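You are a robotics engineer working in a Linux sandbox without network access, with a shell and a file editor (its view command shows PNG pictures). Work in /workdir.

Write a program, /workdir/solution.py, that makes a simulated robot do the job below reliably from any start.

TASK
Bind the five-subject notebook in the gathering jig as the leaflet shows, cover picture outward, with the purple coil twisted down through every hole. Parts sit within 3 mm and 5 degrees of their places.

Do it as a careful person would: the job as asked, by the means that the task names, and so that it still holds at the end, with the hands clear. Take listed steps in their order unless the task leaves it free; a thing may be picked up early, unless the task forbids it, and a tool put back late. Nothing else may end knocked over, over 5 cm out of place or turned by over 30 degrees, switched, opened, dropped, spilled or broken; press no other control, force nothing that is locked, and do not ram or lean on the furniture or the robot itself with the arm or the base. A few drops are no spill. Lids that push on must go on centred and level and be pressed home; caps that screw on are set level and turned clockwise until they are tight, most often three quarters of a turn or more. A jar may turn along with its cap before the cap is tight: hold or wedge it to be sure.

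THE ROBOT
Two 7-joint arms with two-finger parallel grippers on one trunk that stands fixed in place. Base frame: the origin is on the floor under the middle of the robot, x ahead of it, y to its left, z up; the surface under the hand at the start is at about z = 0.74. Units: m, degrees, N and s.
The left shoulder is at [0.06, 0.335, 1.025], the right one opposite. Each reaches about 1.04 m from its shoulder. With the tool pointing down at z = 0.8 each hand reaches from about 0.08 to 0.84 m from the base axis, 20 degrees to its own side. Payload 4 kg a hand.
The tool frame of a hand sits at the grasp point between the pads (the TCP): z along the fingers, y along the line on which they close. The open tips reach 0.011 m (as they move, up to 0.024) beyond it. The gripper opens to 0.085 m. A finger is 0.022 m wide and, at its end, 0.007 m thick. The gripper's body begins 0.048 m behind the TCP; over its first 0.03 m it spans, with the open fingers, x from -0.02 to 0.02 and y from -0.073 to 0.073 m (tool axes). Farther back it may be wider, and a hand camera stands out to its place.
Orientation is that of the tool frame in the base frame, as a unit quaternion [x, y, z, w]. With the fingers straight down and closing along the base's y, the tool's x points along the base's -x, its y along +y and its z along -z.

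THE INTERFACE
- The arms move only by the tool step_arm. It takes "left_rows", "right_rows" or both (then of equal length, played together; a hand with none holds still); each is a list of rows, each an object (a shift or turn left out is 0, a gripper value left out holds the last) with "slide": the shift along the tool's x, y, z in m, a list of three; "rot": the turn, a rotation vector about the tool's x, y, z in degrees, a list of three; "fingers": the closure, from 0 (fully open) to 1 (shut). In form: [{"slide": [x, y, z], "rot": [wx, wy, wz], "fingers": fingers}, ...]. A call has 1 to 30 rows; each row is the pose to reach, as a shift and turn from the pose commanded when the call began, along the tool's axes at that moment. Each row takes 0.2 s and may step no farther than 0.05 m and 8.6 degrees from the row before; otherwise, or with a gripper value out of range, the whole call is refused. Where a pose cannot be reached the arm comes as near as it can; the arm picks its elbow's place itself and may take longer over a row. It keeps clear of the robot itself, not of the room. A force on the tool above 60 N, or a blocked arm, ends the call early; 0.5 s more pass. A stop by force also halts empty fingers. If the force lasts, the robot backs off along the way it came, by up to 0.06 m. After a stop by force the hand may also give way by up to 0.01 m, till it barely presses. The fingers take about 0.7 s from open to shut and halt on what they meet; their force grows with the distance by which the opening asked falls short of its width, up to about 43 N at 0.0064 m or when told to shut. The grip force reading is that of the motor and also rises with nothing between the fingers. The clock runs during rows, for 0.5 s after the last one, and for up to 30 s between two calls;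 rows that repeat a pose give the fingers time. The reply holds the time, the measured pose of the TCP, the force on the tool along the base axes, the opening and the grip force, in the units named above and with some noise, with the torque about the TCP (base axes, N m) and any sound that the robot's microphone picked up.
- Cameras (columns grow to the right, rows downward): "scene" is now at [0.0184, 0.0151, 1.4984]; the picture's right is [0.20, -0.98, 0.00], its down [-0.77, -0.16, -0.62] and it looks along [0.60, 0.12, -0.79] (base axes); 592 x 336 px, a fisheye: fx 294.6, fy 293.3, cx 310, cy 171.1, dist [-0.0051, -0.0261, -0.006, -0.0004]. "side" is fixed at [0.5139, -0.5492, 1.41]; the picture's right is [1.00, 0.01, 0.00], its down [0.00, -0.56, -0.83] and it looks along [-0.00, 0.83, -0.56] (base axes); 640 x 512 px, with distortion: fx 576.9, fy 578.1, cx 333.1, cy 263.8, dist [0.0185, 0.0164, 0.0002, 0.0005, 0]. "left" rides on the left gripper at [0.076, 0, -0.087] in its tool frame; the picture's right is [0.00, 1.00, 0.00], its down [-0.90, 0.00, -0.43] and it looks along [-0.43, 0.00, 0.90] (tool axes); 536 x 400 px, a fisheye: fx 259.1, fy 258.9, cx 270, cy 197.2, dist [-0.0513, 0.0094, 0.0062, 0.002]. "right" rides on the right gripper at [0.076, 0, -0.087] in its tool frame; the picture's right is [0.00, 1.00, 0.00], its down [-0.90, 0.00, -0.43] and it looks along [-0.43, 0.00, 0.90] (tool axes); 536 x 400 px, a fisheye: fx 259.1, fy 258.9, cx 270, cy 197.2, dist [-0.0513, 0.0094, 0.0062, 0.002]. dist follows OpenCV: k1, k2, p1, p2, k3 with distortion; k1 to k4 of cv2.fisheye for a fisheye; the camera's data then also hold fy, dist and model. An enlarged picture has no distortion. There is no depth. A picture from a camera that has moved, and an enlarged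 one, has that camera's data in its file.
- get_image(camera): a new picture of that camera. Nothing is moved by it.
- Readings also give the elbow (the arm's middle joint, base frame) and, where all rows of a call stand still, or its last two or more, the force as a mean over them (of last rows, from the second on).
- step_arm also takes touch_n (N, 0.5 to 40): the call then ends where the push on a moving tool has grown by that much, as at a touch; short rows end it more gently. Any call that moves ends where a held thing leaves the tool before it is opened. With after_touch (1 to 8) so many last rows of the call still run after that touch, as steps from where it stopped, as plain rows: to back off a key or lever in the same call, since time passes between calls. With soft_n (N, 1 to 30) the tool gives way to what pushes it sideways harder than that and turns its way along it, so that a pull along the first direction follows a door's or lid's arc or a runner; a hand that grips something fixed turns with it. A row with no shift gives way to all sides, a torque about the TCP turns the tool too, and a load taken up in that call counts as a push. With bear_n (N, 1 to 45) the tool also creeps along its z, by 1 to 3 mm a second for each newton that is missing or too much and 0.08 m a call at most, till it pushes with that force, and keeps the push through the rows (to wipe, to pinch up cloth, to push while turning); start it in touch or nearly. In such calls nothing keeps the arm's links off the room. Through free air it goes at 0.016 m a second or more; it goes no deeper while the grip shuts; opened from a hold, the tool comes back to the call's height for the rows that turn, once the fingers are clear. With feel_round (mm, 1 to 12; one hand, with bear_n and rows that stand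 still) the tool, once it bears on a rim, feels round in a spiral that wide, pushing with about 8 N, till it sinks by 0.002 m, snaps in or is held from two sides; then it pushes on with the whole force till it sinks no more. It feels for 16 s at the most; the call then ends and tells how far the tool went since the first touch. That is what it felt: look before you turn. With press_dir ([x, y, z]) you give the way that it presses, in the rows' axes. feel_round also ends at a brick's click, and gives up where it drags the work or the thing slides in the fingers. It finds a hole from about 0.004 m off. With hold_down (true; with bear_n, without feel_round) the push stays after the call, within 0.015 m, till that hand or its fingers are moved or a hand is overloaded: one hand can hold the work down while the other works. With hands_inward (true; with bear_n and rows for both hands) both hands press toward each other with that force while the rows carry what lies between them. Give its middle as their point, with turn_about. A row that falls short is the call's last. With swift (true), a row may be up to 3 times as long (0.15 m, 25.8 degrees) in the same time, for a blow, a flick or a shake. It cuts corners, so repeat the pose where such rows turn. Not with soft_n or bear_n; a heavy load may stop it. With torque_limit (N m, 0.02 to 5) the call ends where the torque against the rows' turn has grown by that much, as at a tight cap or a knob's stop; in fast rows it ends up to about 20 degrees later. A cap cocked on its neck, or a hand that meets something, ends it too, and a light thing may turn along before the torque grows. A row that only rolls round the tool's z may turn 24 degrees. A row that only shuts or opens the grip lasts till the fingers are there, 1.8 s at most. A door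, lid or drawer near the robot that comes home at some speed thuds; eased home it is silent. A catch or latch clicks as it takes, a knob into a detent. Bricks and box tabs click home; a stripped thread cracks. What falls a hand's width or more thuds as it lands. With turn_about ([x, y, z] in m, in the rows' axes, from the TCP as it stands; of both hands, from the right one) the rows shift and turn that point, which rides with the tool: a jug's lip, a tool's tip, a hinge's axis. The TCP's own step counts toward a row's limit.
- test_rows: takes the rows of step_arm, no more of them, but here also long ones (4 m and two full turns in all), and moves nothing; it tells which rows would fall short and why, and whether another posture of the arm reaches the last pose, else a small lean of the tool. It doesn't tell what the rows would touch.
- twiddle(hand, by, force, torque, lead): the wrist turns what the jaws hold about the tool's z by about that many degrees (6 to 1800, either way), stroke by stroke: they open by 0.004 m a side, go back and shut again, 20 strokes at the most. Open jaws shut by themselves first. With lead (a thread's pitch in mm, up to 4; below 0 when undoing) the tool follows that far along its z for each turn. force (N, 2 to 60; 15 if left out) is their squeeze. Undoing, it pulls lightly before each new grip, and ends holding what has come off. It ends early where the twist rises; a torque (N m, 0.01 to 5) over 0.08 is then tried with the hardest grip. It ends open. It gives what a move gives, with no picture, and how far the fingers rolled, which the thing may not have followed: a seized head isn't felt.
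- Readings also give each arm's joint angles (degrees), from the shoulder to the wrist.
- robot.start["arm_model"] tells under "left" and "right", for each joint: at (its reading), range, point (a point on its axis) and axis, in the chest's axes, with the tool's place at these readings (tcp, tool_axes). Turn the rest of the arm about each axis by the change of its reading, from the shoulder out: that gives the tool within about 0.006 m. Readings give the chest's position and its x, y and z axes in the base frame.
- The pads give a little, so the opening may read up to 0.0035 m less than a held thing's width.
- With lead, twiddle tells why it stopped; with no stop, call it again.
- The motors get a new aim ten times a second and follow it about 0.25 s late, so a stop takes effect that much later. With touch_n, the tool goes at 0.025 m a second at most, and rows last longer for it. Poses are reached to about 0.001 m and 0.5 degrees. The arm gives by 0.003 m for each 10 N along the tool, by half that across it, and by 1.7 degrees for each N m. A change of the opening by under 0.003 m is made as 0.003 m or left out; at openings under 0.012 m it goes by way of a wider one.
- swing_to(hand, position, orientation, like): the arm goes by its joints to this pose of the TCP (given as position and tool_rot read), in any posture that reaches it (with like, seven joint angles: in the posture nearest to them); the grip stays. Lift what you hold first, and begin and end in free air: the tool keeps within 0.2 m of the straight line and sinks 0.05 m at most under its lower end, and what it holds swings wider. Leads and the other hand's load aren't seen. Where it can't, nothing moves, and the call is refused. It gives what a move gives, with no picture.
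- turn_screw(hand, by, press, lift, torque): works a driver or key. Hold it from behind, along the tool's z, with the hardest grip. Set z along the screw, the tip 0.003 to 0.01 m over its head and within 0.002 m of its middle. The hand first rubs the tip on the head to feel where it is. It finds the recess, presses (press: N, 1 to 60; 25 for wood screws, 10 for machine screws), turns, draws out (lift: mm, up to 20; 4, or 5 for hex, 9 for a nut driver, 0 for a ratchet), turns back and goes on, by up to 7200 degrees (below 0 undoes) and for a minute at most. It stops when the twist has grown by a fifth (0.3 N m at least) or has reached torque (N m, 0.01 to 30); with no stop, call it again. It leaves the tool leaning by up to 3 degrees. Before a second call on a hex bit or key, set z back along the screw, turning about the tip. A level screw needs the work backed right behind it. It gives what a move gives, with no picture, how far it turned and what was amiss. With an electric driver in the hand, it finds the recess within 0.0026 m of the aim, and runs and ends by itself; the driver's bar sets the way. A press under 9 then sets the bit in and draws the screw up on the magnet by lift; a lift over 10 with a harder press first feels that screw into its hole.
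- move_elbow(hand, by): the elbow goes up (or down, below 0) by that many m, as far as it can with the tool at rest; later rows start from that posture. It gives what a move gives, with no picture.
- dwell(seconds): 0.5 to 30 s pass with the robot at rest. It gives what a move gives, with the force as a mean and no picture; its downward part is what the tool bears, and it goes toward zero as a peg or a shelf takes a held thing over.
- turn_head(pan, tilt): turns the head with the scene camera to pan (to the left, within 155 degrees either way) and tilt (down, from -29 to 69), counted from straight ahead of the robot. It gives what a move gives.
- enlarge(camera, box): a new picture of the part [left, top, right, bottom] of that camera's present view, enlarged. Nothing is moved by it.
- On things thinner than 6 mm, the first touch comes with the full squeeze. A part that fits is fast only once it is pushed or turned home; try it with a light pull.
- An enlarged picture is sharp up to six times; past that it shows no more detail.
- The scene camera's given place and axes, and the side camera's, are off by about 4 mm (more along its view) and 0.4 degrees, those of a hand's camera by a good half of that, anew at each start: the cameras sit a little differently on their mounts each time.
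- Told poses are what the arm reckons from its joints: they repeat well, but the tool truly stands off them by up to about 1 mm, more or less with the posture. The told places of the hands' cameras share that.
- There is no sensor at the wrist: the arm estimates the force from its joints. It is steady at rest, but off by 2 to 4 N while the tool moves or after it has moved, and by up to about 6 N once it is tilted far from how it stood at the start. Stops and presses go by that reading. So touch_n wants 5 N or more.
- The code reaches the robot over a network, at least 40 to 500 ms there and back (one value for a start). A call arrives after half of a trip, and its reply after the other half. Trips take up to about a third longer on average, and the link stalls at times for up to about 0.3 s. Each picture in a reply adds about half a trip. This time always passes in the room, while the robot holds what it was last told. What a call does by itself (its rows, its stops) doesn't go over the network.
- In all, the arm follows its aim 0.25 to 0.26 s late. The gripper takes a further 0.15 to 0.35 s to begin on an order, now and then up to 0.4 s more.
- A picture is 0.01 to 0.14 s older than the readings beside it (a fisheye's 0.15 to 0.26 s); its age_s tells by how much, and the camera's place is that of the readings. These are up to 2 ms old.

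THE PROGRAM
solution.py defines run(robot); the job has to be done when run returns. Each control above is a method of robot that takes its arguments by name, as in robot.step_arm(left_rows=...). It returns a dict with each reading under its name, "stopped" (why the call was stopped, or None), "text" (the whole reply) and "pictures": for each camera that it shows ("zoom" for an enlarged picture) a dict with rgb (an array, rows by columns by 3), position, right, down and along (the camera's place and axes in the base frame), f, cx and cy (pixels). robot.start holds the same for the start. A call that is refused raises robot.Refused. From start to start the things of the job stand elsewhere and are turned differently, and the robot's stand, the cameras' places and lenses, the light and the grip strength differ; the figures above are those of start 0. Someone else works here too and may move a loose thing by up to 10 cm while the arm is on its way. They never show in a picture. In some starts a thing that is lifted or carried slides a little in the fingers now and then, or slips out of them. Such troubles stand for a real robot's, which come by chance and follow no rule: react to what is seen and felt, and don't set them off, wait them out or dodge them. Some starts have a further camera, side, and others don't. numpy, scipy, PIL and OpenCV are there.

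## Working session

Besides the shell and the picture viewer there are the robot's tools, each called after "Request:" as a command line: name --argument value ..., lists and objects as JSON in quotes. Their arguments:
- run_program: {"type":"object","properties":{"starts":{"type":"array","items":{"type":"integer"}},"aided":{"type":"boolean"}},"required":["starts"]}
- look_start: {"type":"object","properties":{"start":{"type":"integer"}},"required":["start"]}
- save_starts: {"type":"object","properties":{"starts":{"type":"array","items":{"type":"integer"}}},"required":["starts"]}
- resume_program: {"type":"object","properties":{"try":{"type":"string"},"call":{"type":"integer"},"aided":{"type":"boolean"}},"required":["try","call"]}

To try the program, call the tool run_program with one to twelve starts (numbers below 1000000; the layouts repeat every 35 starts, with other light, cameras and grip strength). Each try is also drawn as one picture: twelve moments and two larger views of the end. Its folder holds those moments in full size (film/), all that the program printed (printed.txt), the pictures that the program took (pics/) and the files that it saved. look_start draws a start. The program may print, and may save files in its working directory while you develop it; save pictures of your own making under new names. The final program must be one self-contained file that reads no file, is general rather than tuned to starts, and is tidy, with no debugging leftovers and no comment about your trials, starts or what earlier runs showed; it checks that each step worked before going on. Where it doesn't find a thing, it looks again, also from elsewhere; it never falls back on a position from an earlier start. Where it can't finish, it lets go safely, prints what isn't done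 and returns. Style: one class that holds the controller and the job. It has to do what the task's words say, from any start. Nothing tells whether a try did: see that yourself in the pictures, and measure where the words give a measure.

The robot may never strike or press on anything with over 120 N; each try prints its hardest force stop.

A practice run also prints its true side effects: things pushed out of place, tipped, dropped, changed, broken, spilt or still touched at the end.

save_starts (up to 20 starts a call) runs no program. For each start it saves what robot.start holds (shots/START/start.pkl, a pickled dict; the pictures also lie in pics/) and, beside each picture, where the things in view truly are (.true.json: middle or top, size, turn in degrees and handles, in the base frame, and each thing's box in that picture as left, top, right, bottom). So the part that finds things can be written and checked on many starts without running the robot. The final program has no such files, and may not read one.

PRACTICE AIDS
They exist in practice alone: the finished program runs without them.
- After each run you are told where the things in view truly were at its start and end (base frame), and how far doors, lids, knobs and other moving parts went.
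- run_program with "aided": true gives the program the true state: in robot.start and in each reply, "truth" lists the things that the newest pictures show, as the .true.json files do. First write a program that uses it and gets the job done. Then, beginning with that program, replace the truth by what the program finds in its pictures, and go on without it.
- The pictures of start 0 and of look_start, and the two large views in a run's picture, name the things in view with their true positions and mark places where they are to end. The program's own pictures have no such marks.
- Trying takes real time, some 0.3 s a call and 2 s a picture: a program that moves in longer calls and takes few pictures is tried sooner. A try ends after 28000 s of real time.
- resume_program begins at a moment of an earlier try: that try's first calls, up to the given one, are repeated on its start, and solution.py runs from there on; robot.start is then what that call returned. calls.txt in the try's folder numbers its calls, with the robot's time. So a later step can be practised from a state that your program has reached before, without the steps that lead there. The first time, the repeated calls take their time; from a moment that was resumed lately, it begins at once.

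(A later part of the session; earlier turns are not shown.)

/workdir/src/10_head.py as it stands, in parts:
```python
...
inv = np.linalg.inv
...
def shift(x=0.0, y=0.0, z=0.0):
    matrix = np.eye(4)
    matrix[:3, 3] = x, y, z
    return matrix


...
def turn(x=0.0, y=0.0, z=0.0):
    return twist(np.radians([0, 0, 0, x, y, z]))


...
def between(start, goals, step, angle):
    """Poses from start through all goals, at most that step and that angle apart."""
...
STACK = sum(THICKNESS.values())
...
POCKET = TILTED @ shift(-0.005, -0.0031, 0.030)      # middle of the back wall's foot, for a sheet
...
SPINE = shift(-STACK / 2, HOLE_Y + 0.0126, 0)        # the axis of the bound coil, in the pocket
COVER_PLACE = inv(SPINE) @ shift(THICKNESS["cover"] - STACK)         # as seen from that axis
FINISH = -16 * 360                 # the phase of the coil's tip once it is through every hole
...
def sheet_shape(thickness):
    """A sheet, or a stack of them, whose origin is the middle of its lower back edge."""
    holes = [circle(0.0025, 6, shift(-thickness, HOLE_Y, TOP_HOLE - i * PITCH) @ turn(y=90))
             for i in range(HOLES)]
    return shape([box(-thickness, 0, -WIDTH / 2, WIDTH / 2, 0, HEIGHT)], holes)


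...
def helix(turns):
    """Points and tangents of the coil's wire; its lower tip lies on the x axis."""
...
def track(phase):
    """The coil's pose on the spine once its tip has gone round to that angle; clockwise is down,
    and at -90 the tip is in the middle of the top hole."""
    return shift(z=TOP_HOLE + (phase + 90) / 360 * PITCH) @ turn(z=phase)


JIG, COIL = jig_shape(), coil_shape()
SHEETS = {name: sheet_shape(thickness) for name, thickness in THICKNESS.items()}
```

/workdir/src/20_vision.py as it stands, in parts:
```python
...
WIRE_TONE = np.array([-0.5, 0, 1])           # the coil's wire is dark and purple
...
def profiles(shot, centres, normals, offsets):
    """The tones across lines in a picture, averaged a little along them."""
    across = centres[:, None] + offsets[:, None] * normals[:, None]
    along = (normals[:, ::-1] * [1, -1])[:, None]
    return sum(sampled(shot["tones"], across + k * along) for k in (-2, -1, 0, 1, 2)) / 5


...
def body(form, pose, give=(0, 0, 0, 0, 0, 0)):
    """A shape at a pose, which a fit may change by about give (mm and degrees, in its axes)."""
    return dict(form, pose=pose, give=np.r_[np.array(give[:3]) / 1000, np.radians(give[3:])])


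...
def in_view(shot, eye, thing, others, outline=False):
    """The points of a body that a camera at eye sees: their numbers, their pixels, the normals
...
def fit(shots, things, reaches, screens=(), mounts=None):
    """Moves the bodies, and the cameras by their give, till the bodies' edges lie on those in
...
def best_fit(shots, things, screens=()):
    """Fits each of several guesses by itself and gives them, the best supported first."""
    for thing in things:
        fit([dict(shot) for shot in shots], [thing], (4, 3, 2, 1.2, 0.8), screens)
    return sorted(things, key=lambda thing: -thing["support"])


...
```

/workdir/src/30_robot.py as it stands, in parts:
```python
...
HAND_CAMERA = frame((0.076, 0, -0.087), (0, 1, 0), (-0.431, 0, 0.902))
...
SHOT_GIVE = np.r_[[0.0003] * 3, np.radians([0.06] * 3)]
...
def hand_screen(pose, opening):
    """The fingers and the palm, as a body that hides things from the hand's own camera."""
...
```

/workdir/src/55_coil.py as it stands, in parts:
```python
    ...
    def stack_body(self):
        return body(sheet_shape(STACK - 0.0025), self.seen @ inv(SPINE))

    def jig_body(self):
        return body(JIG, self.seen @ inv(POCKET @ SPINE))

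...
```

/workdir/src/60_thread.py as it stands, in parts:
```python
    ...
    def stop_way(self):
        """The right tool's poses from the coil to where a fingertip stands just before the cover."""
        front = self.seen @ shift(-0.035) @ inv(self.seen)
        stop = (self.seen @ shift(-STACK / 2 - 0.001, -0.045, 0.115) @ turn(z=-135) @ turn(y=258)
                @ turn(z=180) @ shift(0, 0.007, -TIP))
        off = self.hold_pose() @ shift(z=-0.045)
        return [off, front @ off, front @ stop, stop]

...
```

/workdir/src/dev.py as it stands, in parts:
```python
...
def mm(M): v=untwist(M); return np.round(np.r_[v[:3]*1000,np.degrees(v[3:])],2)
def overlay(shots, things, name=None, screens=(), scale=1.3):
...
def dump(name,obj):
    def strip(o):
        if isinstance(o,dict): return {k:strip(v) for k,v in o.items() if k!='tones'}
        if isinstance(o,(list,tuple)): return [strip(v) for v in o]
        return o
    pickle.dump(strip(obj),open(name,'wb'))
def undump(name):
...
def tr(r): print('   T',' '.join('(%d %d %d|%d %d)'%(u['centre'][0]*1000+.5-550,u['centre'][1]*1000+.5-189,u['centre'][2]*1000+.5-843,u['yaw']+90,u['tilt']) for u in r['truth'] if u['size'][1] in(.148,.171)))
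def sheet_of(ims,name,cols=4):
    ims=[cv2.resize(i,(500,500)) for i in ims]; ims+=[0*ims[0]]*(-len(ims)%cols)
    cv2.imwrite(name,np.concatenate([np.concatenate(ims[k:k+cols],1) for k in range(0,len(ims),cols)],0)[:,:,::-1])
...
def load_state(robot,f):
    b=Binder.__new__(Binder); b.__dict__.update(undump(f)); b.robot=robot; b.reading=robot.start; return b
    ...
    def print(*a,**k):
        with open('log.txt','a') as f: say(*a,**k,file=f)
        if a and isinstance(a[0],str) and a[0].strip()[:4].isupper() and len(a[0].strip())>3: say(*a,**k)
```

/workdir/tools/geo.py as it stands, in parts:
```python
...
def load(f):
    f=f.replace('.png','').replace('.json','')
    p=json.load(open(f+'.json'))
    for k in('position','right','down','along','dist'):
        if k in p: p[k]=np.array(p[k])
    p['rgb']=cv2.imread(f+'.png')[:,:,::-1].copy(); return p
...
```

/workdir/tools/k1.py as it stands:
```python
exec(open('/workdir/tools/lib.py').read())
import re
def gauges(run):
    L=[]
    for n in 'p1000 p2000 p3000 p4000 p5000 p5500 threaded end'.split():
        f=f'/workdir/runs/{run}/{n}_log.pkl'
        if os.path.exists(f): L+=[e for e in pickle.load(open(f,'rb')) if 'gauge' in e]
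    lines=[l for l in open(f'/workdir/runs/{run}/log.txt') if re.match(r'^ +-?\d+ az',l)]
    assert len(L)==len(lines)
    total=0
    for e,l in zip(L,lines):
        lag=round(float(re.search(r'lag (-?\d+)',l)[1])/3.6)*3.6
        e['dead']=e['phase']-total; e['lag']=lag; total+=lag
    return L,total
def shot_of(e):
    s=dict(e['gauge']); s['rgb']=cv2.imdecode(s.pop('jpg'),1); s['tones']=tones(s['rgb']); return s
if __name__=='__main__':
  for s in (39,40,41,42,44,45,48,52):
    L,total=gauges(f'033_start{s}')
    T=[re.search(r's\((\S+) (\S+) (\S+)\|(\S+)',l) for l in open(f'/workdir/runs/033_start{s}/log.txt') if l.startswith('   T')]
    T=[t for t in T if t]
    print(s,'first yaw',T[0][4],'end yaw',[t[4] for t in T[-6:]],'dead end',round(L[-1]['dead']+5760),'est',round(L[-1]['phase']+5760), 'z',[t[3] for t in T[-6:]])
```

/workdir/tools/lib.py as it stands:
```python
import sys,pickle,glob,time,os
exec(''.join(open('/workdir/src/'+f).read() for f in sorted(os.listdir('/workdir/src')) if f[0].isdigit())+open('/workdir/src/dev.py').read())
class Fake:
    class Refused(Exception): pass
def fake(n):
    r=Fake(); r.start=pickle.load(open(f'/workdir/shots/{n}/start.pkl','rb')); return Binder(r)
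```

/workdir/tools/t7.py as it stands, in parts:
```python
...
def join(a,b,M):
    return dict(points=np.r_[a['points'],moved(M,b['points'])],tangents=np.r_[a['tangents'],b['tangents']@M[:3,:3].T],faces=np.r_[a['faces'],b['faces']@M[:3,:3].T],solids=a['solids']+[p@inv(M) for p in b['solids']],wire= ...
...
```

View /workdir/v/a.png

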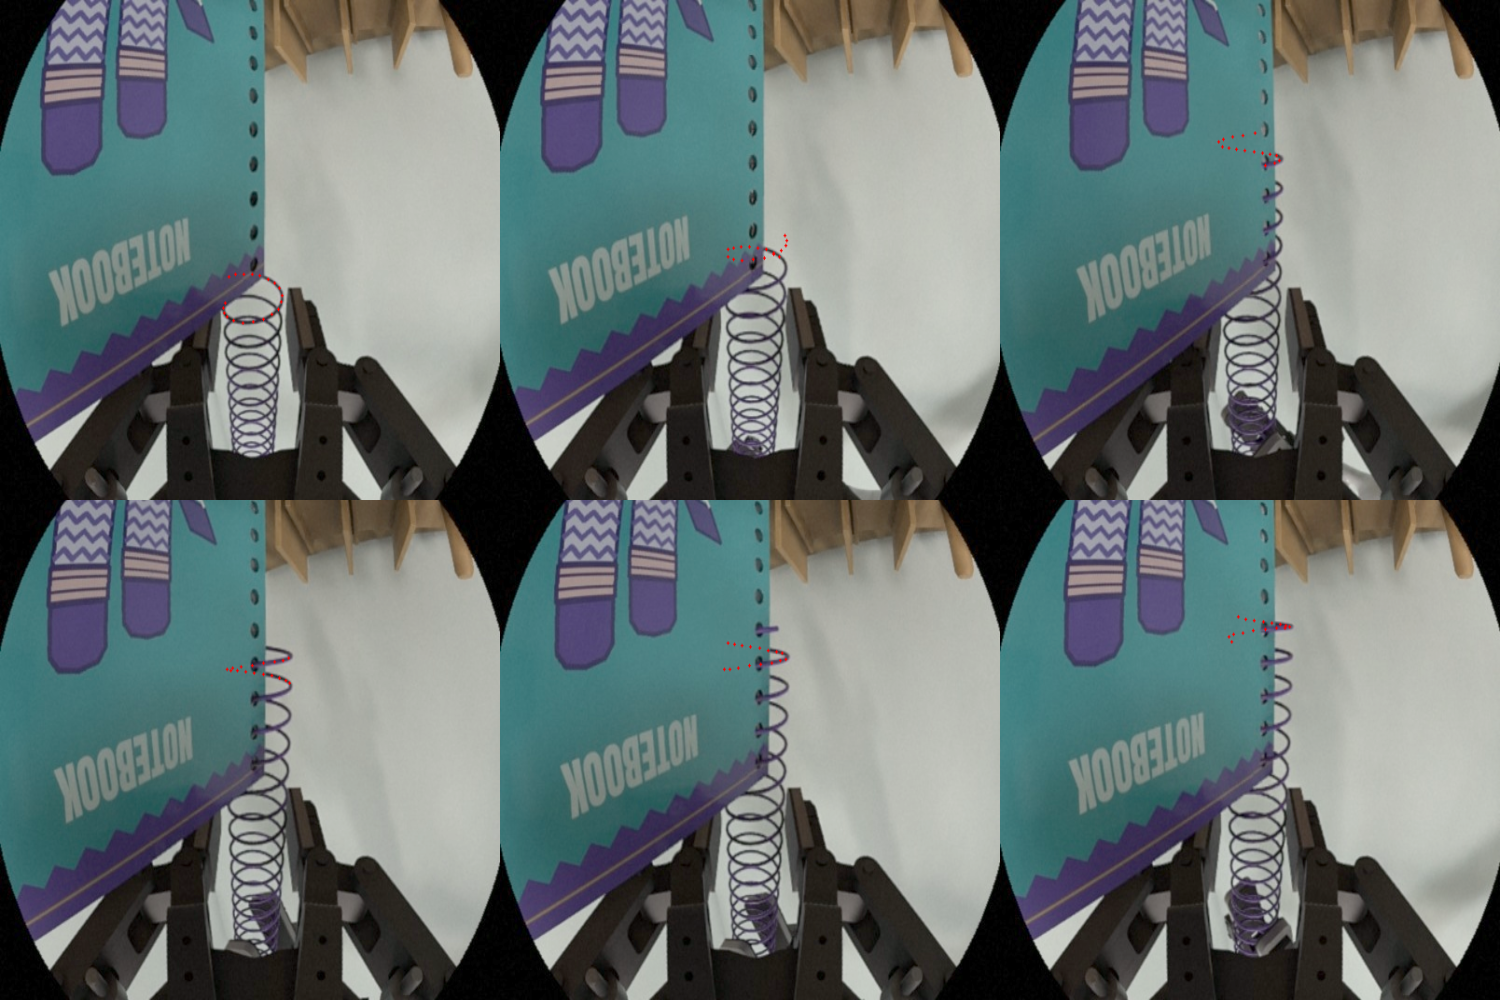

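View /workdir/v/b.png

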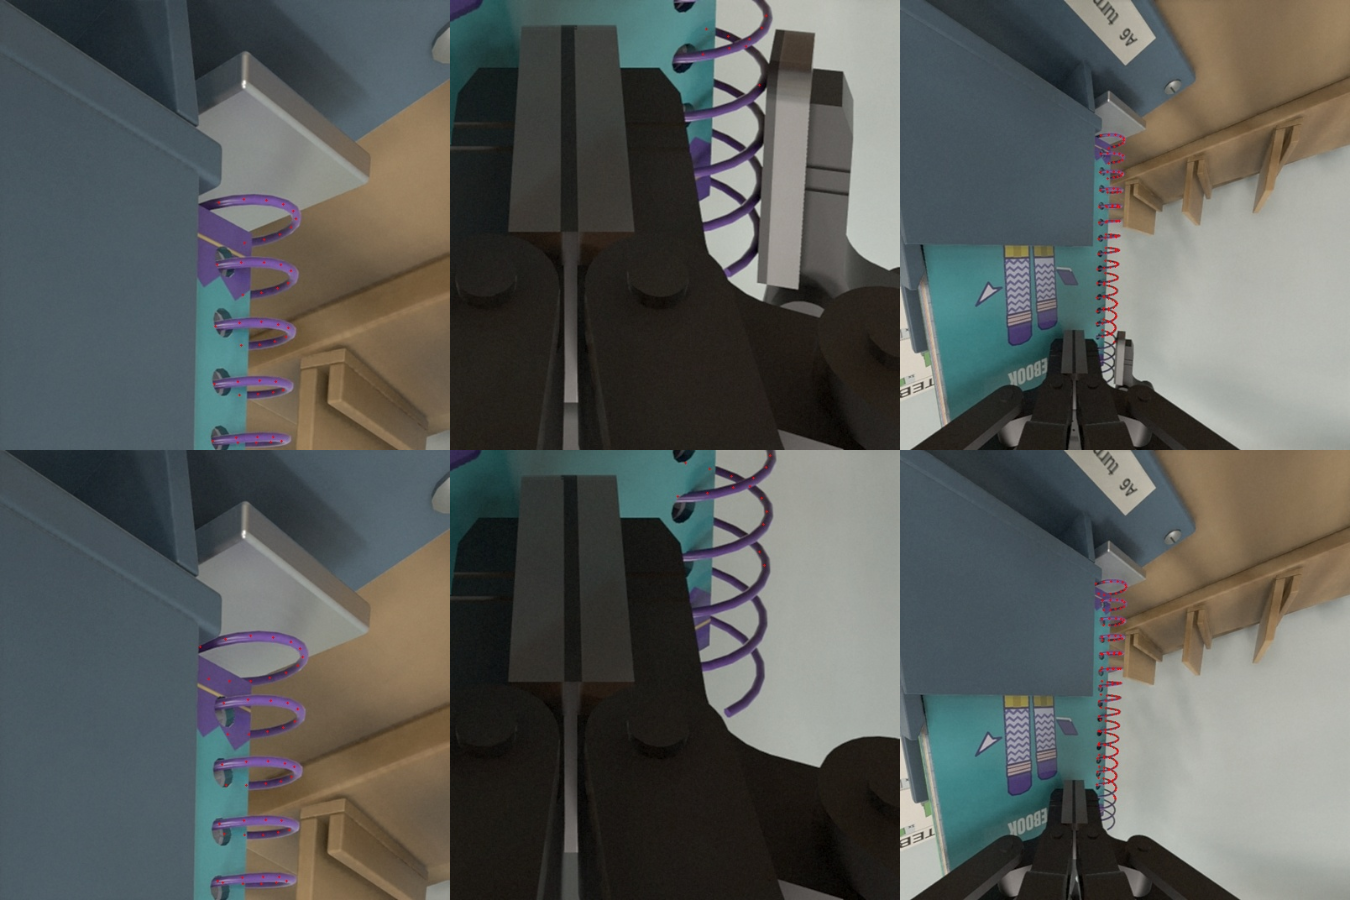

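```bash
cd /workdir; cat > tools/k2.py <<'E'
__name__='x'; exec(open('/workdir/tools/k1.py').read())
# refit cover with several guesses, store wire tones along the helix
def wire_tones(shot, pose, turns, screens):
    points, tangents = helix(turns)
    seen, centres, normals, scale = in_view(shot, shot["eye"], dict(COIL, pose=pose, points=points, tangents=tangents), screens)
    found = np.full((2, len(turns)), np.nan)
    if len(seen):
        width = max(1.5, 0.0014 * np.median(scale))
        purple = profiles(shot, centres, normals, np.array([-width, 0, width])) @ WIRE_TONE
        found[:, seen] = purple[:, 1], purple[:, ::2].mean(1)
    return found
for s in sys.argv[1:]:
    L,_=gauges(f'033_start{s}'); out=[]; t=time.time()
    for e in L:
        shot=shot_of(e); seen=e['seen']
        screens=[body(sheet_shape(STACK - 0.0025), seen @ inv(SPINE)),body(JIG, seen @ inv(POCKET @ SPINE))]
        G=[body(SHEETS["cover"], seen @ COVER_PLACE@shift(x,y), (1, 2, 1, 0.5, 0.5, 0.5)) for x,y in ((0,0),(-.001,.002),(-.001,.004),(-.002,0.001))]
        cover=best_fit([shot],G,screens)[0]
        grown=dict(cover,pose=cover['pose']@shift(-.001,.001))
        turns=np.arange(-1.5,5,.01)
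        out.append(dict(dead=e['dead'],phase=e['phase'],lag=e['lag'],az=e['azimuth'],steady=e['steadying'],sup=[g['support'] for g in G],
          a=wire_tones(shot,e['pose'],turns,screens+[cover]),b=wire_tones(shot,e['pose'],turns,screens+[cover,grown])))
    pickle.dump(out,open(f'/tmp/wt{s}.pkl','wb')); S=np.array([o['sup'] for o in out])
    print(s,len(out),'%.0fs'%(time.time()-t),'low support per guess',(S<.7).sum(0),'best',(S.max(1)<.7).sum(),'first two',(S[:,:2].max(1)<.7).sum(),'0+2',(S[:,[0,2]].max(1)<.7).sum())
E
python3 tools/k2.py 39 40 41 42 & python3 tools/k2.py 44 45 48 52; wait
```

```text
44 161 8s low support per guess [11  0  0  0] best 0 first two 0 0+2 0
45 172 9s low support per guess [0 0 1 0] best 0 first two 0 0+2 0
48 161 9s low support per guess [1 0 0 0] best 0 first two 0 0+2 0
52 167 8s low support per guess [12  2  1  1] best 1 first two 2 0+2 1
39 161 8s low support per guess [1 0 2 1] best 0 first two 0 0+2 0
40 169 9s low support per guess [31  6  2  4] best 2 first two 6 0+2 2
41 165 9s low support per guess [0 0 0 0] best 0 first two 0 0+2 0
42 175 9s low support per guess [0 0 0 0] best 0 first two 0 0+2 0
```

```bash
cd /workdir; cat > tools/k3.py <<'E'
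import pickle,numpy as np,itertools
D={s:pickle.load(open(f'/tmp/wt{s}.pkl','rb')) for s in (39,40,41,42,44,45,48,52)}
first={39:-5,40:-6,41:-3,42:-8,44:-1,45:-4,48:10,52:4}; last={39:0,40:7,41:-3,42:-10,44:-8,45:9,48:4,52:17}
turns=np.arange(-1.5,5,.01)
def run(key,cap,k,dead,off=200,verbose=False,frac=.5):
    res=[];big=0;n=0;A=[]
    for s,L in D.items():
        corr=0; tr=[]
        for o in L:
            ph=o['dead']+corr; c,side=o[key]
            t=turns[:-off]+(o['phase']-ph)/360      # turns from the believed tip
            usual=(c[off:]-side[:-off]).clip(0,cap); here=(c-side)[:-off]
            ev=np.nan_to_num(usual*frac-here.clip(0,usual))
            score=np.cumsum(ev)-k*np.abs(t); score[np.abs(t)>1]=-9e9
            likely=t[score>score.max()-dead]; lag=360*likely[np.abs(likely).argmin()]
            if abs(lag)<2: lag=0
            corr+=lag; big+=abs(lag)>25; n+=1
            if abs(lag)>8: tr.append('%d:%d'%(ph,lag))
        res.append(round(ph+lag+5760-last[s]))
        if verbose: print(s,' '.join(tr))
    return res,int(big)
for key,cap,k,dead in itertools.product('ab',(.2,.4),(0,1,3),(.3,.8)): print(key,cap,k,dead,*run(key,cap,k,dead))
run('b',.3,1,.5,verbose=True)
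E
python3 tools/k3.py
```

```text
a 0.2 0 0.3 [0, -13, 7, 10, 4, 2, 0, -3] 67
a 0.2 0 0.8 [7, -27, 3, 24, 22, -13, -11, -24] 14
a 0.2 1 0.3 [4, -13, 7, 10, 8, 5, 0, -10] 31
a 0.2 1 0.8 [11, -20, -1, 14, 26, -16, -15, -28] 10
a 0.2 3 0.3 [7, -13, 10, 14, 12, -2, 3, -13] 22
a 0.2 3 0.8 [32, -35, 32, 42, 48, 23, -4, -21] 0
a 0.4 0 0.3 [0, -6, 3, 10, 8, 2, 3, 1] 67
a 0.4 0 0.8 [11, -13, 14, 21, 22, 5, 7, -6] 24
a 0.4 1 0.3 [0, -6, 3, 10, 8, 2, 3, 1] 47
a 0.4 1 0.8 [11, -13, 14, 21, 22, 5, 7, -10] 23
a 0.4 3 0.3 [4, -6, 7, 14, 12, 2, 3, 1] 28
a 0.4 3 0.8 [11, -17, 14, 24, 30, 2, 3, -10] 21
b 0.2 0 0.3 [0, -13, 7, 10, 4, 2, 0, -10] 60
b 0.2 0 0.8 [7, -20, 3, 24, 22, -13, -11, -24] 14
b 0.2 1 0.3 [4, -13, 7, 10, 8, 5, 0, -10] 33
b 0.2 1 0.8 [11, -20, -1, 10, 26, -16, -15, -28] 10
b 0.2 3 0.3 [7, -13, 10, 14, 12, -2, 3, -13] 22
b 0.2 3 0.8 [32, -35, 35, 42, 48, 23, -4, -21] 0
b 0.4 0 0.3 [0, -6, 3, 10, 8, 2, 3, 1] 57
b 0.4 0 0.8 [11, -13, 14, 21, 22, 5, 7, -6] 25
b 0.4 1 0.3 [0, -6, 3, 10, 8, 2, 3, 1] 44
b 0.4 1 0.8 [11, -13, 14, 21, 22, 2, 7, -10] 23
b 0.4 3 0.3 [4, -6, 7, 14, 12, 2, 3, 1] 28
b 0.4 3 0.8 [11, -6, 14, 24, 30, 2, 3, -10] 19
39 -1619:-75 -1995:50 -3805:-71 -4117:10 -4166:25
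40 -1979:18 -2081:35 -3835:-32 -4107:10 -4156:10
41 -1623:-72 -1995:54 -2417:10 -3787:-90 -4117:14 -4162:57
42 0:-118 -178:28 -209:61 -1641:-39 -1741:36 -3794:-86 -4120:18 -4162:57 -5548:-14
44 -1619:-68 -1988:43 -2065:14 -3836:-21 -3857:-18 -4165:14 -4810:-14 -5185:-17 -5630:-10
45 -1619:-75 -1695:-10 -2006:61 -2421:14 -3787:-90 -4109:10 -4159:50
48 -3829:-43 -4165:35
52 -2039:-17 -2425:25 -3829:-39 -4112:10 -4161:32
```

```bash
cd /workdir; python3 - <<'E'
s=open('tools/k2.py').read()
s=s.replace("        found[:, seen] = purple[:, 1], purple[:, ::2].mean(1)\n","""        found[:, seen] = purple[:, 1], purple[:, ::2].mean(1)
        if mask:
            near = np.linalg.norm(centres[:, None] - centres, axis=2) < mask * width
            found[1, seen[(near & (turns[seen] > turns[seen, None] + 0.1)).any(1)]] = np.nan
""").replace("turns, screens):","turns, screens, mask):").replace("screens+[cover]),b","screens+[cover],1),b").replace("screens+[cover,grown])","screens+[cover],1.5)").replace("((0,0),(-.001,.002),(-.001,.004),(-.002,0.001))","((0,0),(-.001,.002),(-.001,.004))")
open('tools/k2.py','w').write(s)
E
python3 tools/k2.py 39 40 41 42 >/dev/null & python3 tools/k2.py 44 45 48 52 >/dev/null; wait; python3 tools/k3.py
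```

```text
a 0.2 0 0.3 [0, -13, 7, 10, 4, 2, 0, -3] 12
a 0.2 0 0.8 [22, -17, 25, 28, 22, 20, -4, -17] 1
a 0.2 1 0.3 [4, -13, 7, 10, 8, 5, 0, 1] 1
a 0.2 1 0.8 [22, -20, 28, 32, 26, 23, -4, -17] 1
a 0.2 3 0.3 [7, -6, 10, 14, 12, 9, 3, -3] 1
a 0.2 3 0.8 [32, -35, 35, 42, 48, 31, -4, -17] 0
a 0.4 0 0.3 [0, -6, 3, 10, 8, 2, 3, 1] 11
a 0.4 0 0.8 [11, -2, 14, 21, 22, 9, 7, 1] 1
a 0.4 1 0.3 [0, -2, 3, 10, 8, 2, 3, 1] 1
a 0.4 1 0.8 [11, -2, 14, 21, 22, 13, 7, -3] 2
a 0.4 3 0.3 [4, -2, 7, 14, 12, 2, 3, 1] 0
a 0.4 3 0.8 [11, -6, 14, 24, 30, 13, 3, -10] 1
b 0.2 0 0.3 [0, -13, 7, 10, 4, 2, 0, -3] 9
b 0.2 0 0.8 [22, -17, 25, 28, 22, 20, -4, -17] 0
b 0.2 1 0.3 [4, -13, 7, 10, 8, 5, 0, -6] 0
b 0.2 1 0.8 [22, -20, 28, 32, 26, 23, -4, -17] 0
b 0.2 3 0.3 [7, -6, 10, 14, 12, 9, 3, -10] 0
b 0.2 3 0.8 [32, -45, 35, 42, 48, 31, -4, -17] 0
b 0.4 0 0.3 [0, -6, 3, 10, 8, 2, 3, 1] 9
b 0.4 0 0.8 [11, -2, 14, 21, 22, 9, 7, -6] 1
b 0.4 1 0.3 [0, -2, 3, 10, 8, 2, 3, 1] 1
b 0.4 1 0.8 [11, -2, 14, 21, 22, 13, 7, -10] 1
b 0.4 3 0.3 [4, -2, 7, 14, 12, 2, 3, 1] 0
b 0.4 3 0.8 [11, -6, 14, 24, 30, 13, 3, -10] 0
39 -3727:-10 -4105:-10 -4479:-10 -4850:-10
40 -1976:21 -2434:18 -2716:14
41 
42 -5548:-14
44 -4496:-10 -4807:-10 -5185:-17 -5630:-10
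45 -4807:-14
48 
52 
```

```bash
cd /workdir; cat > tools/k4.py <<'E'
__name__='x'; exec(open('/workdir/tools/k1.py').read())
exec(open('/workdir/tools/k2.py').read().split('# refit cover')[1].split('\n',1)[1].split('for s in sys')[0])
last={39:0,40:7,41:-3,42:-10,44:-8,45:9,48:4,52:17}; ims=[]
for s in last:
    L=[e for e in undump(f'/workdir/runs/033_start{s}/end_log.pkl') if 'tip' in e]; e=L[4]; shot=e['tip']; seen=e['seen']
    screens=[body(sheet_shape(STACK), seen @ inv(SPINE))]
    shot['screens']=[]
    coil=body(COIL,seen@e['lean']@track(e['phase']),(1,1,1,.5,.5,.05)); 
    top=dict(coil,**dict(zip(('points','tangents'),helix(np.arange(13,17.4,.02))))); 
    keep=np.abs((np.arange(13,17.4,.02)%1)-.3)<.28; top['points']=top['points'][keep]; top['tangents']=top['tangents'][keep]
    fit([shot],[top],(2,1.2,.8),screens)
    turns=np.arange(17.2,17.8,.002); c,side=wire_tones(shot,top['pose'],turns,screens,0); st=np.nan_to_num(c-side)
    k=np.argmax(np.cumsum(st-np.median(st[:40])/2))
    print(s,'truth',last[s],'believed',round(e['phase']+5760),'measured',round(e['phase']+5760+360*(turns[k]-17.5),1),round(top['support'],2),st[::30].round(2))
    ims.append(overlay([shot],[top],scale=1)[:,:,::-1])
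sheet_of(ims,'/workdir/v/a.png')
E
python3 tools/k4.py
```

```text
39 truth 0 believed 0 measured 1.4 0.94 [-0.11  1.26  0.17  1.1   1.18  0.97  0.04  0.04  0.    0.1   0.06]
40 truth 7 believed 1 measured 7.0 0.89 [-0.37  1.26  0.04  1.2   1.16  1.18  0.01  0.05  0.03 -0.02  0.07]
41 truth -3 believed 0 measured -0.7 0.92 [ 0.73  1.27  0.13  1.16  1.18  0.43 -0.05 -0.04  0.04 -0.03 -0.02]
42 truth -10 believed 0 measured -7.9 0.92 [ 0.76  1.26 -0.    1.22  1.16  0.   -0.09  0.02 -0.08 -0.01  0.06]
44 truth -8 believed 0 measured -7.2 0.9 [ 0.91  1.31  0.01  1.14  1.17  0.01 -0.04 -0.01  0.03  0.04 -0.05]
45 truth 9 believed 0 measured 10.1 0.92 [0.79 1.17 0.08 1.09 1.2  1.19 0.13 0.1  0.09 0.16 0.01]
48 truth 4 believed 4 measured -5.0 0.89 [ 0.69  1.23  0.57  1.04  1.18  0.   -0.03  0.01  0.03 -0.   -0.08]
52 truth 17 believed 0 measured 18.0 0.88 [-0.14  1.28  0.03  1.16  1.17  1.23 -0.02  0.07  0.02 -0.01 -0.06]
```

View /workdir/v/a.png

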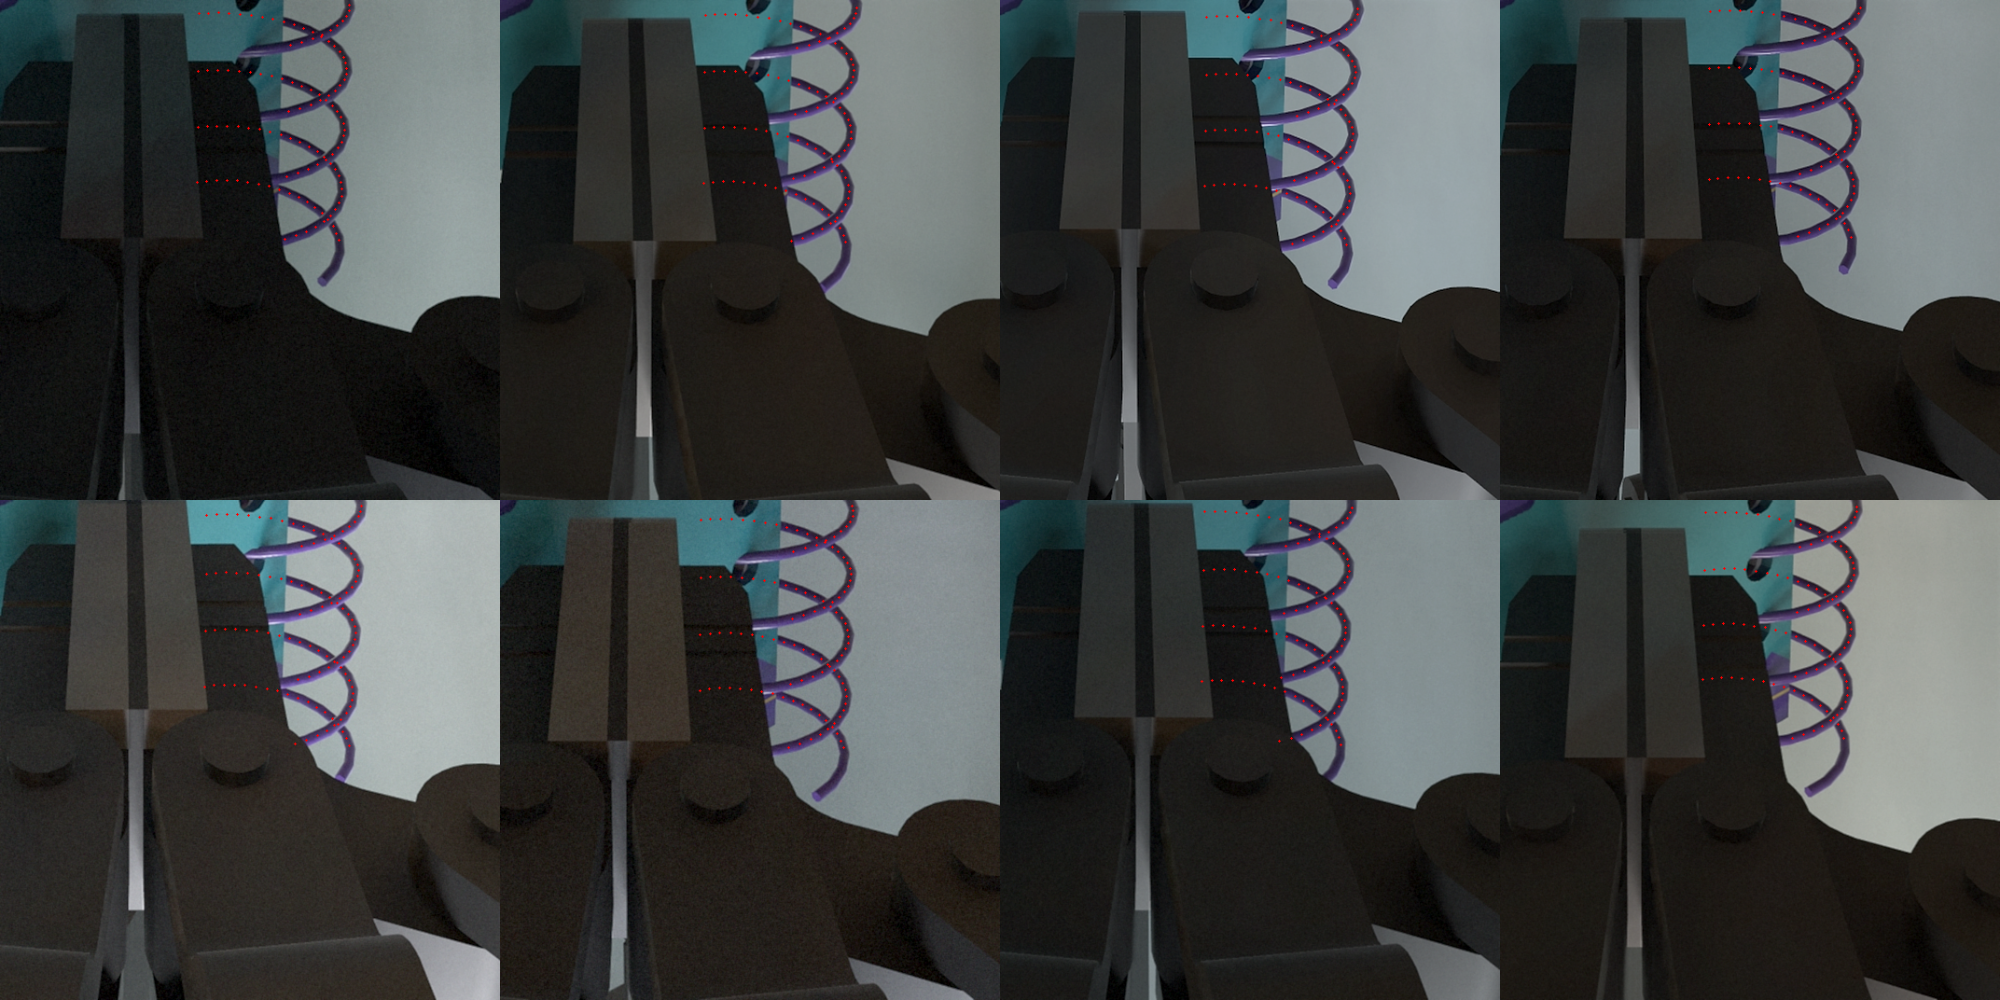

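```bash
cd /workdir/runs; for s in 39 40 41 42 44 45 48 52; do grep -E '^ +-?[0-9]+ az' 033_start$s/log.txt | tail -2 | sed -E 's/ F \[.*//; s/ +/ /g'; grep '^   T' 033_start$s/log.txt | tail -1 | sed -E 's/.* f\(/   f(/'; done; grep -h '^anchor' 033_start*/log.txt | awk 'NR%3==0'; grep -h STOPPED 033_start*/log.txt | cut -c1-150; grep -h '^ coil' 033_start*/log.txt | cut -c1-120
```

```text
 -5759 az -270 coil [ 1.7 0.8 -0.3 -0. -0.2] 0.94 cover [-1.1 -0.5 0.7] 0.87 lag 0 (-431)
 -5759 az -270 coil [ 1.3 0.6 -0.3 -0. -0.2] 0.92 cover [0. 1.6 0.2] 0.91 lag 0 (-3)
   f(-15.2 1.1 -0.9|0 80) s(-7.2 57.1 -0.5|0 80)
 -5758 az -300 coil [ 0.4 0.7 -0.3 -0.2 -0. ] 0.94 cover [-2.2 0.1 0.5] 0.80 lag 0 (-428)
 -5758 az -300 coil [ 0.8 0.7 0.2 -0.2 -0.1] 0.94 cover [-2. 0.3 0.4] 0.86 lag 0 (-417)
   f(-15.4 2.1 0.0|0 80) s(-8.1 58.1 -0.7|7 79)
 -5759 az -264 coil [ 0.1 0. -0.3 0.2 -0.1] 0.93 cover [-0.2 0.9 0.4] 0.96 lag 0 (-421)
 -5759 az -264 coil [ 0.3 -0.2 -0.2 0.3 -0.1] 0.89 cover [-0. 0.7 0.5] 0.95 lag 0 (-410)
   f(-15.2 1.1 -0.9|0 80) s(-8.1 57.1 -0.7|-3 80)
 -5759 az -246 coil [ 0.1 1.5 -0.4 -0.3 -0.2] 0.96 cover [0.2 1. 0.2] 0.98 lag 0 (-424)
 -5759 az -246 coil [ 0.2 1.5 -0.3 -0.3 -0.3] 0.94 cover [-0. 1.1 0.4] 0.96 lag 0 (-413)
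   f(-15.2 1.1 -0.9|0 80) s(-8.0 59.1 -1.7|-10 80)
 -5759 az -295 coil [-0.1 0.9 -0.2 -0.1 0.1] 0.93 cover [-1. 1. 0.1] 0.95 lag 0 (-424)
 -5759 az -295 coil [-0. 0.7 -0.5 -0.1 -0. ] 0.93 cover [-0.9 1. -0. ] 0.95 lag 0 (-410)
   f(-15.4 1.1 0.0|0 80) s(-8.0 58.1 -1.7|-8 80)
 -5759 az -260 coil [ 0.5 -0.5 -0.1 -0. -0.4] 0.90 cover [0. 0.5 0.5] 0.95 lag 0 (-428)
 -5759 az -260 coil [ 0.6 -0.8 -0.4 0. -0.4] 0.90 cover [0.1 0.2 0.2] 0.94 lag 0 (7)
   f(-15.2 1.1 -0.9|0 80) s(-8.1 58.1 -0.7|9 80)
 -5756 az -300 coil [ 0.3 0.1 -0.1 0.3 -0.1] 0.91 cover [-1.8 0.5 0.5] 0.78 lag 0 (-428)
 -5756 az -300 coil [ 0.7 0.2 -0.2 0.3 -0.2] 0.97 cover [-0.6 1.8 0.2] 0.94 lag 0 (-10)
   f(-15.4 2.1 0.0|0 80) s(-8.1 57.1 -0.7|4 80)
 -5759 az -300 coil [ 0.2 0.9 -0.1 0.2 -0.1] 0.91 cover [-1.4 1.3 0.3] 0.84 lag 0 (-424)
 -5759 az -300 coil [ 0.4 1. -0.2 0.2 -0.1] 0.94 cover [-1.2 1.6 0.3] 0.94 lag 0 (14)
   f(-15.4 1.1 0.0|1 80) s(-8.1 58.1 -0.7|17 80)
anchor [ 0.48 -1.59 -0.1  -0.21 -0.04  0.25] 0.81
anchor [-0.81 -1.07 -0.5  -0.24  0.11  0.48] 0.83
anchor [-0.1  -1.76  0.16 -0.25  0.06  0.22] 0.80
anchor [ 0.11 -1.77  0.29 -0.23  0.04  0.3 ] 0.76
anchor [-0.69 -1.07 -0.23 -0.26  0.36  0.53] 0.71
anchor [-0.15 -1.04 -0.19 -0.49  0.32  0.31] 0.58
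anchor [-0.44 -1.68 -0.27 -0.26  0.25  0.49] 0.78
anchor [-1.01 -1.35  0.34 -0.2   0.09  0.12] 0.72
 coil None [ 2.05 -2.99  0.04  0.37 -2.6   9.16] [0.89 0.86 0.83 0.62 0.4  0.32 0.21 0.18]
 coil left [ 3.03 -0.94 -0.11  0.32 -2.45  5.38] [0.43 0.42 0.39 0.37 0.27 0.22 0.16 0.13]
 coil None [ 1.97  1.98  0.1   0.16 -2.61  6.63] [0.86 0.85 0.83 0.74 0.43 0.4  0.32 0.23]
 coil left [ 5.12  3.3  -0.24  0.11 -2.42  2.12] [0.59 0.57 0.51 0.39 0.38 0.33 0.27 0.14]
 coil None [ 1.8   1.23 -0.04  0.17 -2.76  4.56] [0.83 0.78 0.67 0.58 0.39 0.28 0.23 0.18]
 coil left [ 3.79  2.1  -0.08  0.16 -2.65  2.95] [0.56 0.52 0.46 0.32 0.31 0.27 0.21 0.18]
 coil None [ 2.24 -1.85  0.14  0.37 -2.63 -0.42] [0.87 0.86 0.85 0.74 0.38 0.3  0.23 0.19]
 coil left [ 3.76  1.74 -0.03  0.19 -2.4   7.07] [0.47 0.44 0.38 0.37 0.24 0.23 0.22 0.2 ]
 coil None [ 1.77 -2.26  0.09 -0.17 -2.35 11.54] [0.86 0.86 0.85 0.83 0.79 0.3  0.2  0.18]
 coil left [ 3.76  1.77 -0.09  0.25 -2.47 -1.12] [0.55 0.51 0.48 0.45 0.33 0.27 0.23 0.15]
 coil None [ 2.18  2.18  0.13  0.36 -2.57  2.73] [0.87 0.85 0.75 0.7  0.41 0.35 0.32 0.25]
 coil left [ 4.55  2.01 -0.17  0.43 -2.57  3.13] [0.61 0.58 0.57 0.39 0.37 0.3  0.23 0.2 ]
 coil None [ 1.99  2.42  0.11  0.35 -2.81 -5.81] [0.88 0.87 0.79 0.72 0.45 0.41 0.31 0.2 ]
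 coil left [ 1.95 -1.26  0.02  0.32 -2.79 -9.45] [0.61 0.55 0.52 0.5  0.46 0.36 0.25 0.18]
 coil None [ 1.92  1.6  -0.03  0.32 -2.79  3.74] [0.87 0.86 0.85 0.75 0.5  0.4  0.27 0.21]
 coil left [ 3.62  3.28 -0.11  0.37 -2.66 -7.32] [0.48 0.47 0.42 0.4  0.3  0.28 0.25 0.16]
```

```bash
cd /workdir; cat > /tmp/a.py <<'E'
__name__='x'; exec(open('/workdir/tools/k1.py').read())
class R: start=pickle.load(open('/workdir/shots/0/start.pkl','rb'))
b=load_state(R,'/workdir/runs/033_start48/end.pkl')
off,front,before,stop=b.stop_way()
lens=R.start['pictures']['right']
pose=b.seen@track(FINISH)
for name,T in (('stop',stop),('before',before),('front',front),('up20',shift(z=.02)@before),('up35',shift(z=.035)@before),('up50',shift(z=.05)@before),('mid',between(before,[front],1,400)[0])):
    shot=dict(lens,eye=T@HAND_CAMERA,arms=np.array([[9,9,9,.01]]),screens=[hand_screen(T,0.004)])
    turns=np.arange(0,17.8,.02); p,t=helix(turns)
    seen,c,_,_=in_view(shot,shot['eye'],dict(COIL,pose=pose,points=p,tangents=t),[b.stack_body(),b.jig_body()])
    v=turns[seen]; j=in_view(shot,shot['eye'],b.jig_body(),[b.stack_body(),b.jig_body()])[0]
    print(name,'lowest',v.min().round(2),'top',v[v>17].round(2)[[0,-1]] if (v>17).any() else None,len(v[v>17.3]),'jig pts',len(j), (inv(b.seen)@shot['eye'])[:3,3].round(3))
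L=[e for e in undump('/workdir/runs/033_start39/p1000_log.pkl') if 'coil' in e]
for s in (39,42,52,41):
  e=[e for e in undump(f'/workdir/runs/033_start{s}/p1000_log.pkl') if 'coil' in e][-1]
  for g in (5,12):
    shots=[dict(x) for x in e['coil']]; shots[0]['give']=SHOT_GIVE*(g,g,g,g/5,g/5,g/5); foot=e['foot']
    guesses = [body(COIL, foot @ shift(0, y / 1000) @ turn(x, lean), (2, 2, 0.5, 2, 2, 15)) for x, y, lean in itertools.product((-2, 0, 2), (-3, 3), (-4, -2, 0, 2))]
    c=best_fit(shots,guesses)[0]; print(s,g,mm(inv(foot)@c['pose']),round(c['support'],2))
fit(shots,[c],(3,2,1.2,.8)); overlay(shots,[c],'/workdir/v/a.png',scale=1.2)
E
python3 /tmp/a.py
```

```text
stop lowest 0.12 top None 0 jig pts 363 [-0.102 -0.128  0.064]
before lowest 0.0 top [17.16 17.58] 4 jig pts 463 [-0.137 -0.128  0.064]
front lowest 4.14 top [17.02 17.78] 24 jig pts 106 [-0.121 -0.122  0.116]
up20 lowest 0.08 top [17.2  17.56] 6 jig pts 346 [-0.14  -0.128  0.083]
up35 lowest 0.12 top [17.1  17.78] 17 jig pts 256 [-0.143 -0.128  0.098]
up50 lowest 1.12 top [17.02 17.78] 24 jig pts 191 [-0.146 -0.128  0.113]
mid lowest 4.14 top [17.02 17.78] 24 jig pts 106 [-0.121 -0.122  0.116]
39 5 [ 3.03 -0.94 -0.11  0.32 -2.45  5.38] 0.43
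39 12 [ 3.15  0.63  0.03  0.54 -2.55  5.9 ] 0.46
42 5 [ 3.76  1.74 -0.03  0.19 -2.4   7.07] 0.47
42 12 [ 3.52  2.04 -0.01  0.3  -2.31  1.71] 0.47
52 5 [ 3.62  3.28 -0.11  0.37 -2.66 -7.32] 0.48
52 12 [ 3.42  3.48 -0.03  0.4  -2.61 -7.96] 0.5
41 5 [ 3.79  2.1  -0.08  0.16 -2.65  2.95] 0.56
41 12 [ 3.83  2.36 -0.03  0.17 -2.61  2.31] 0.55
```

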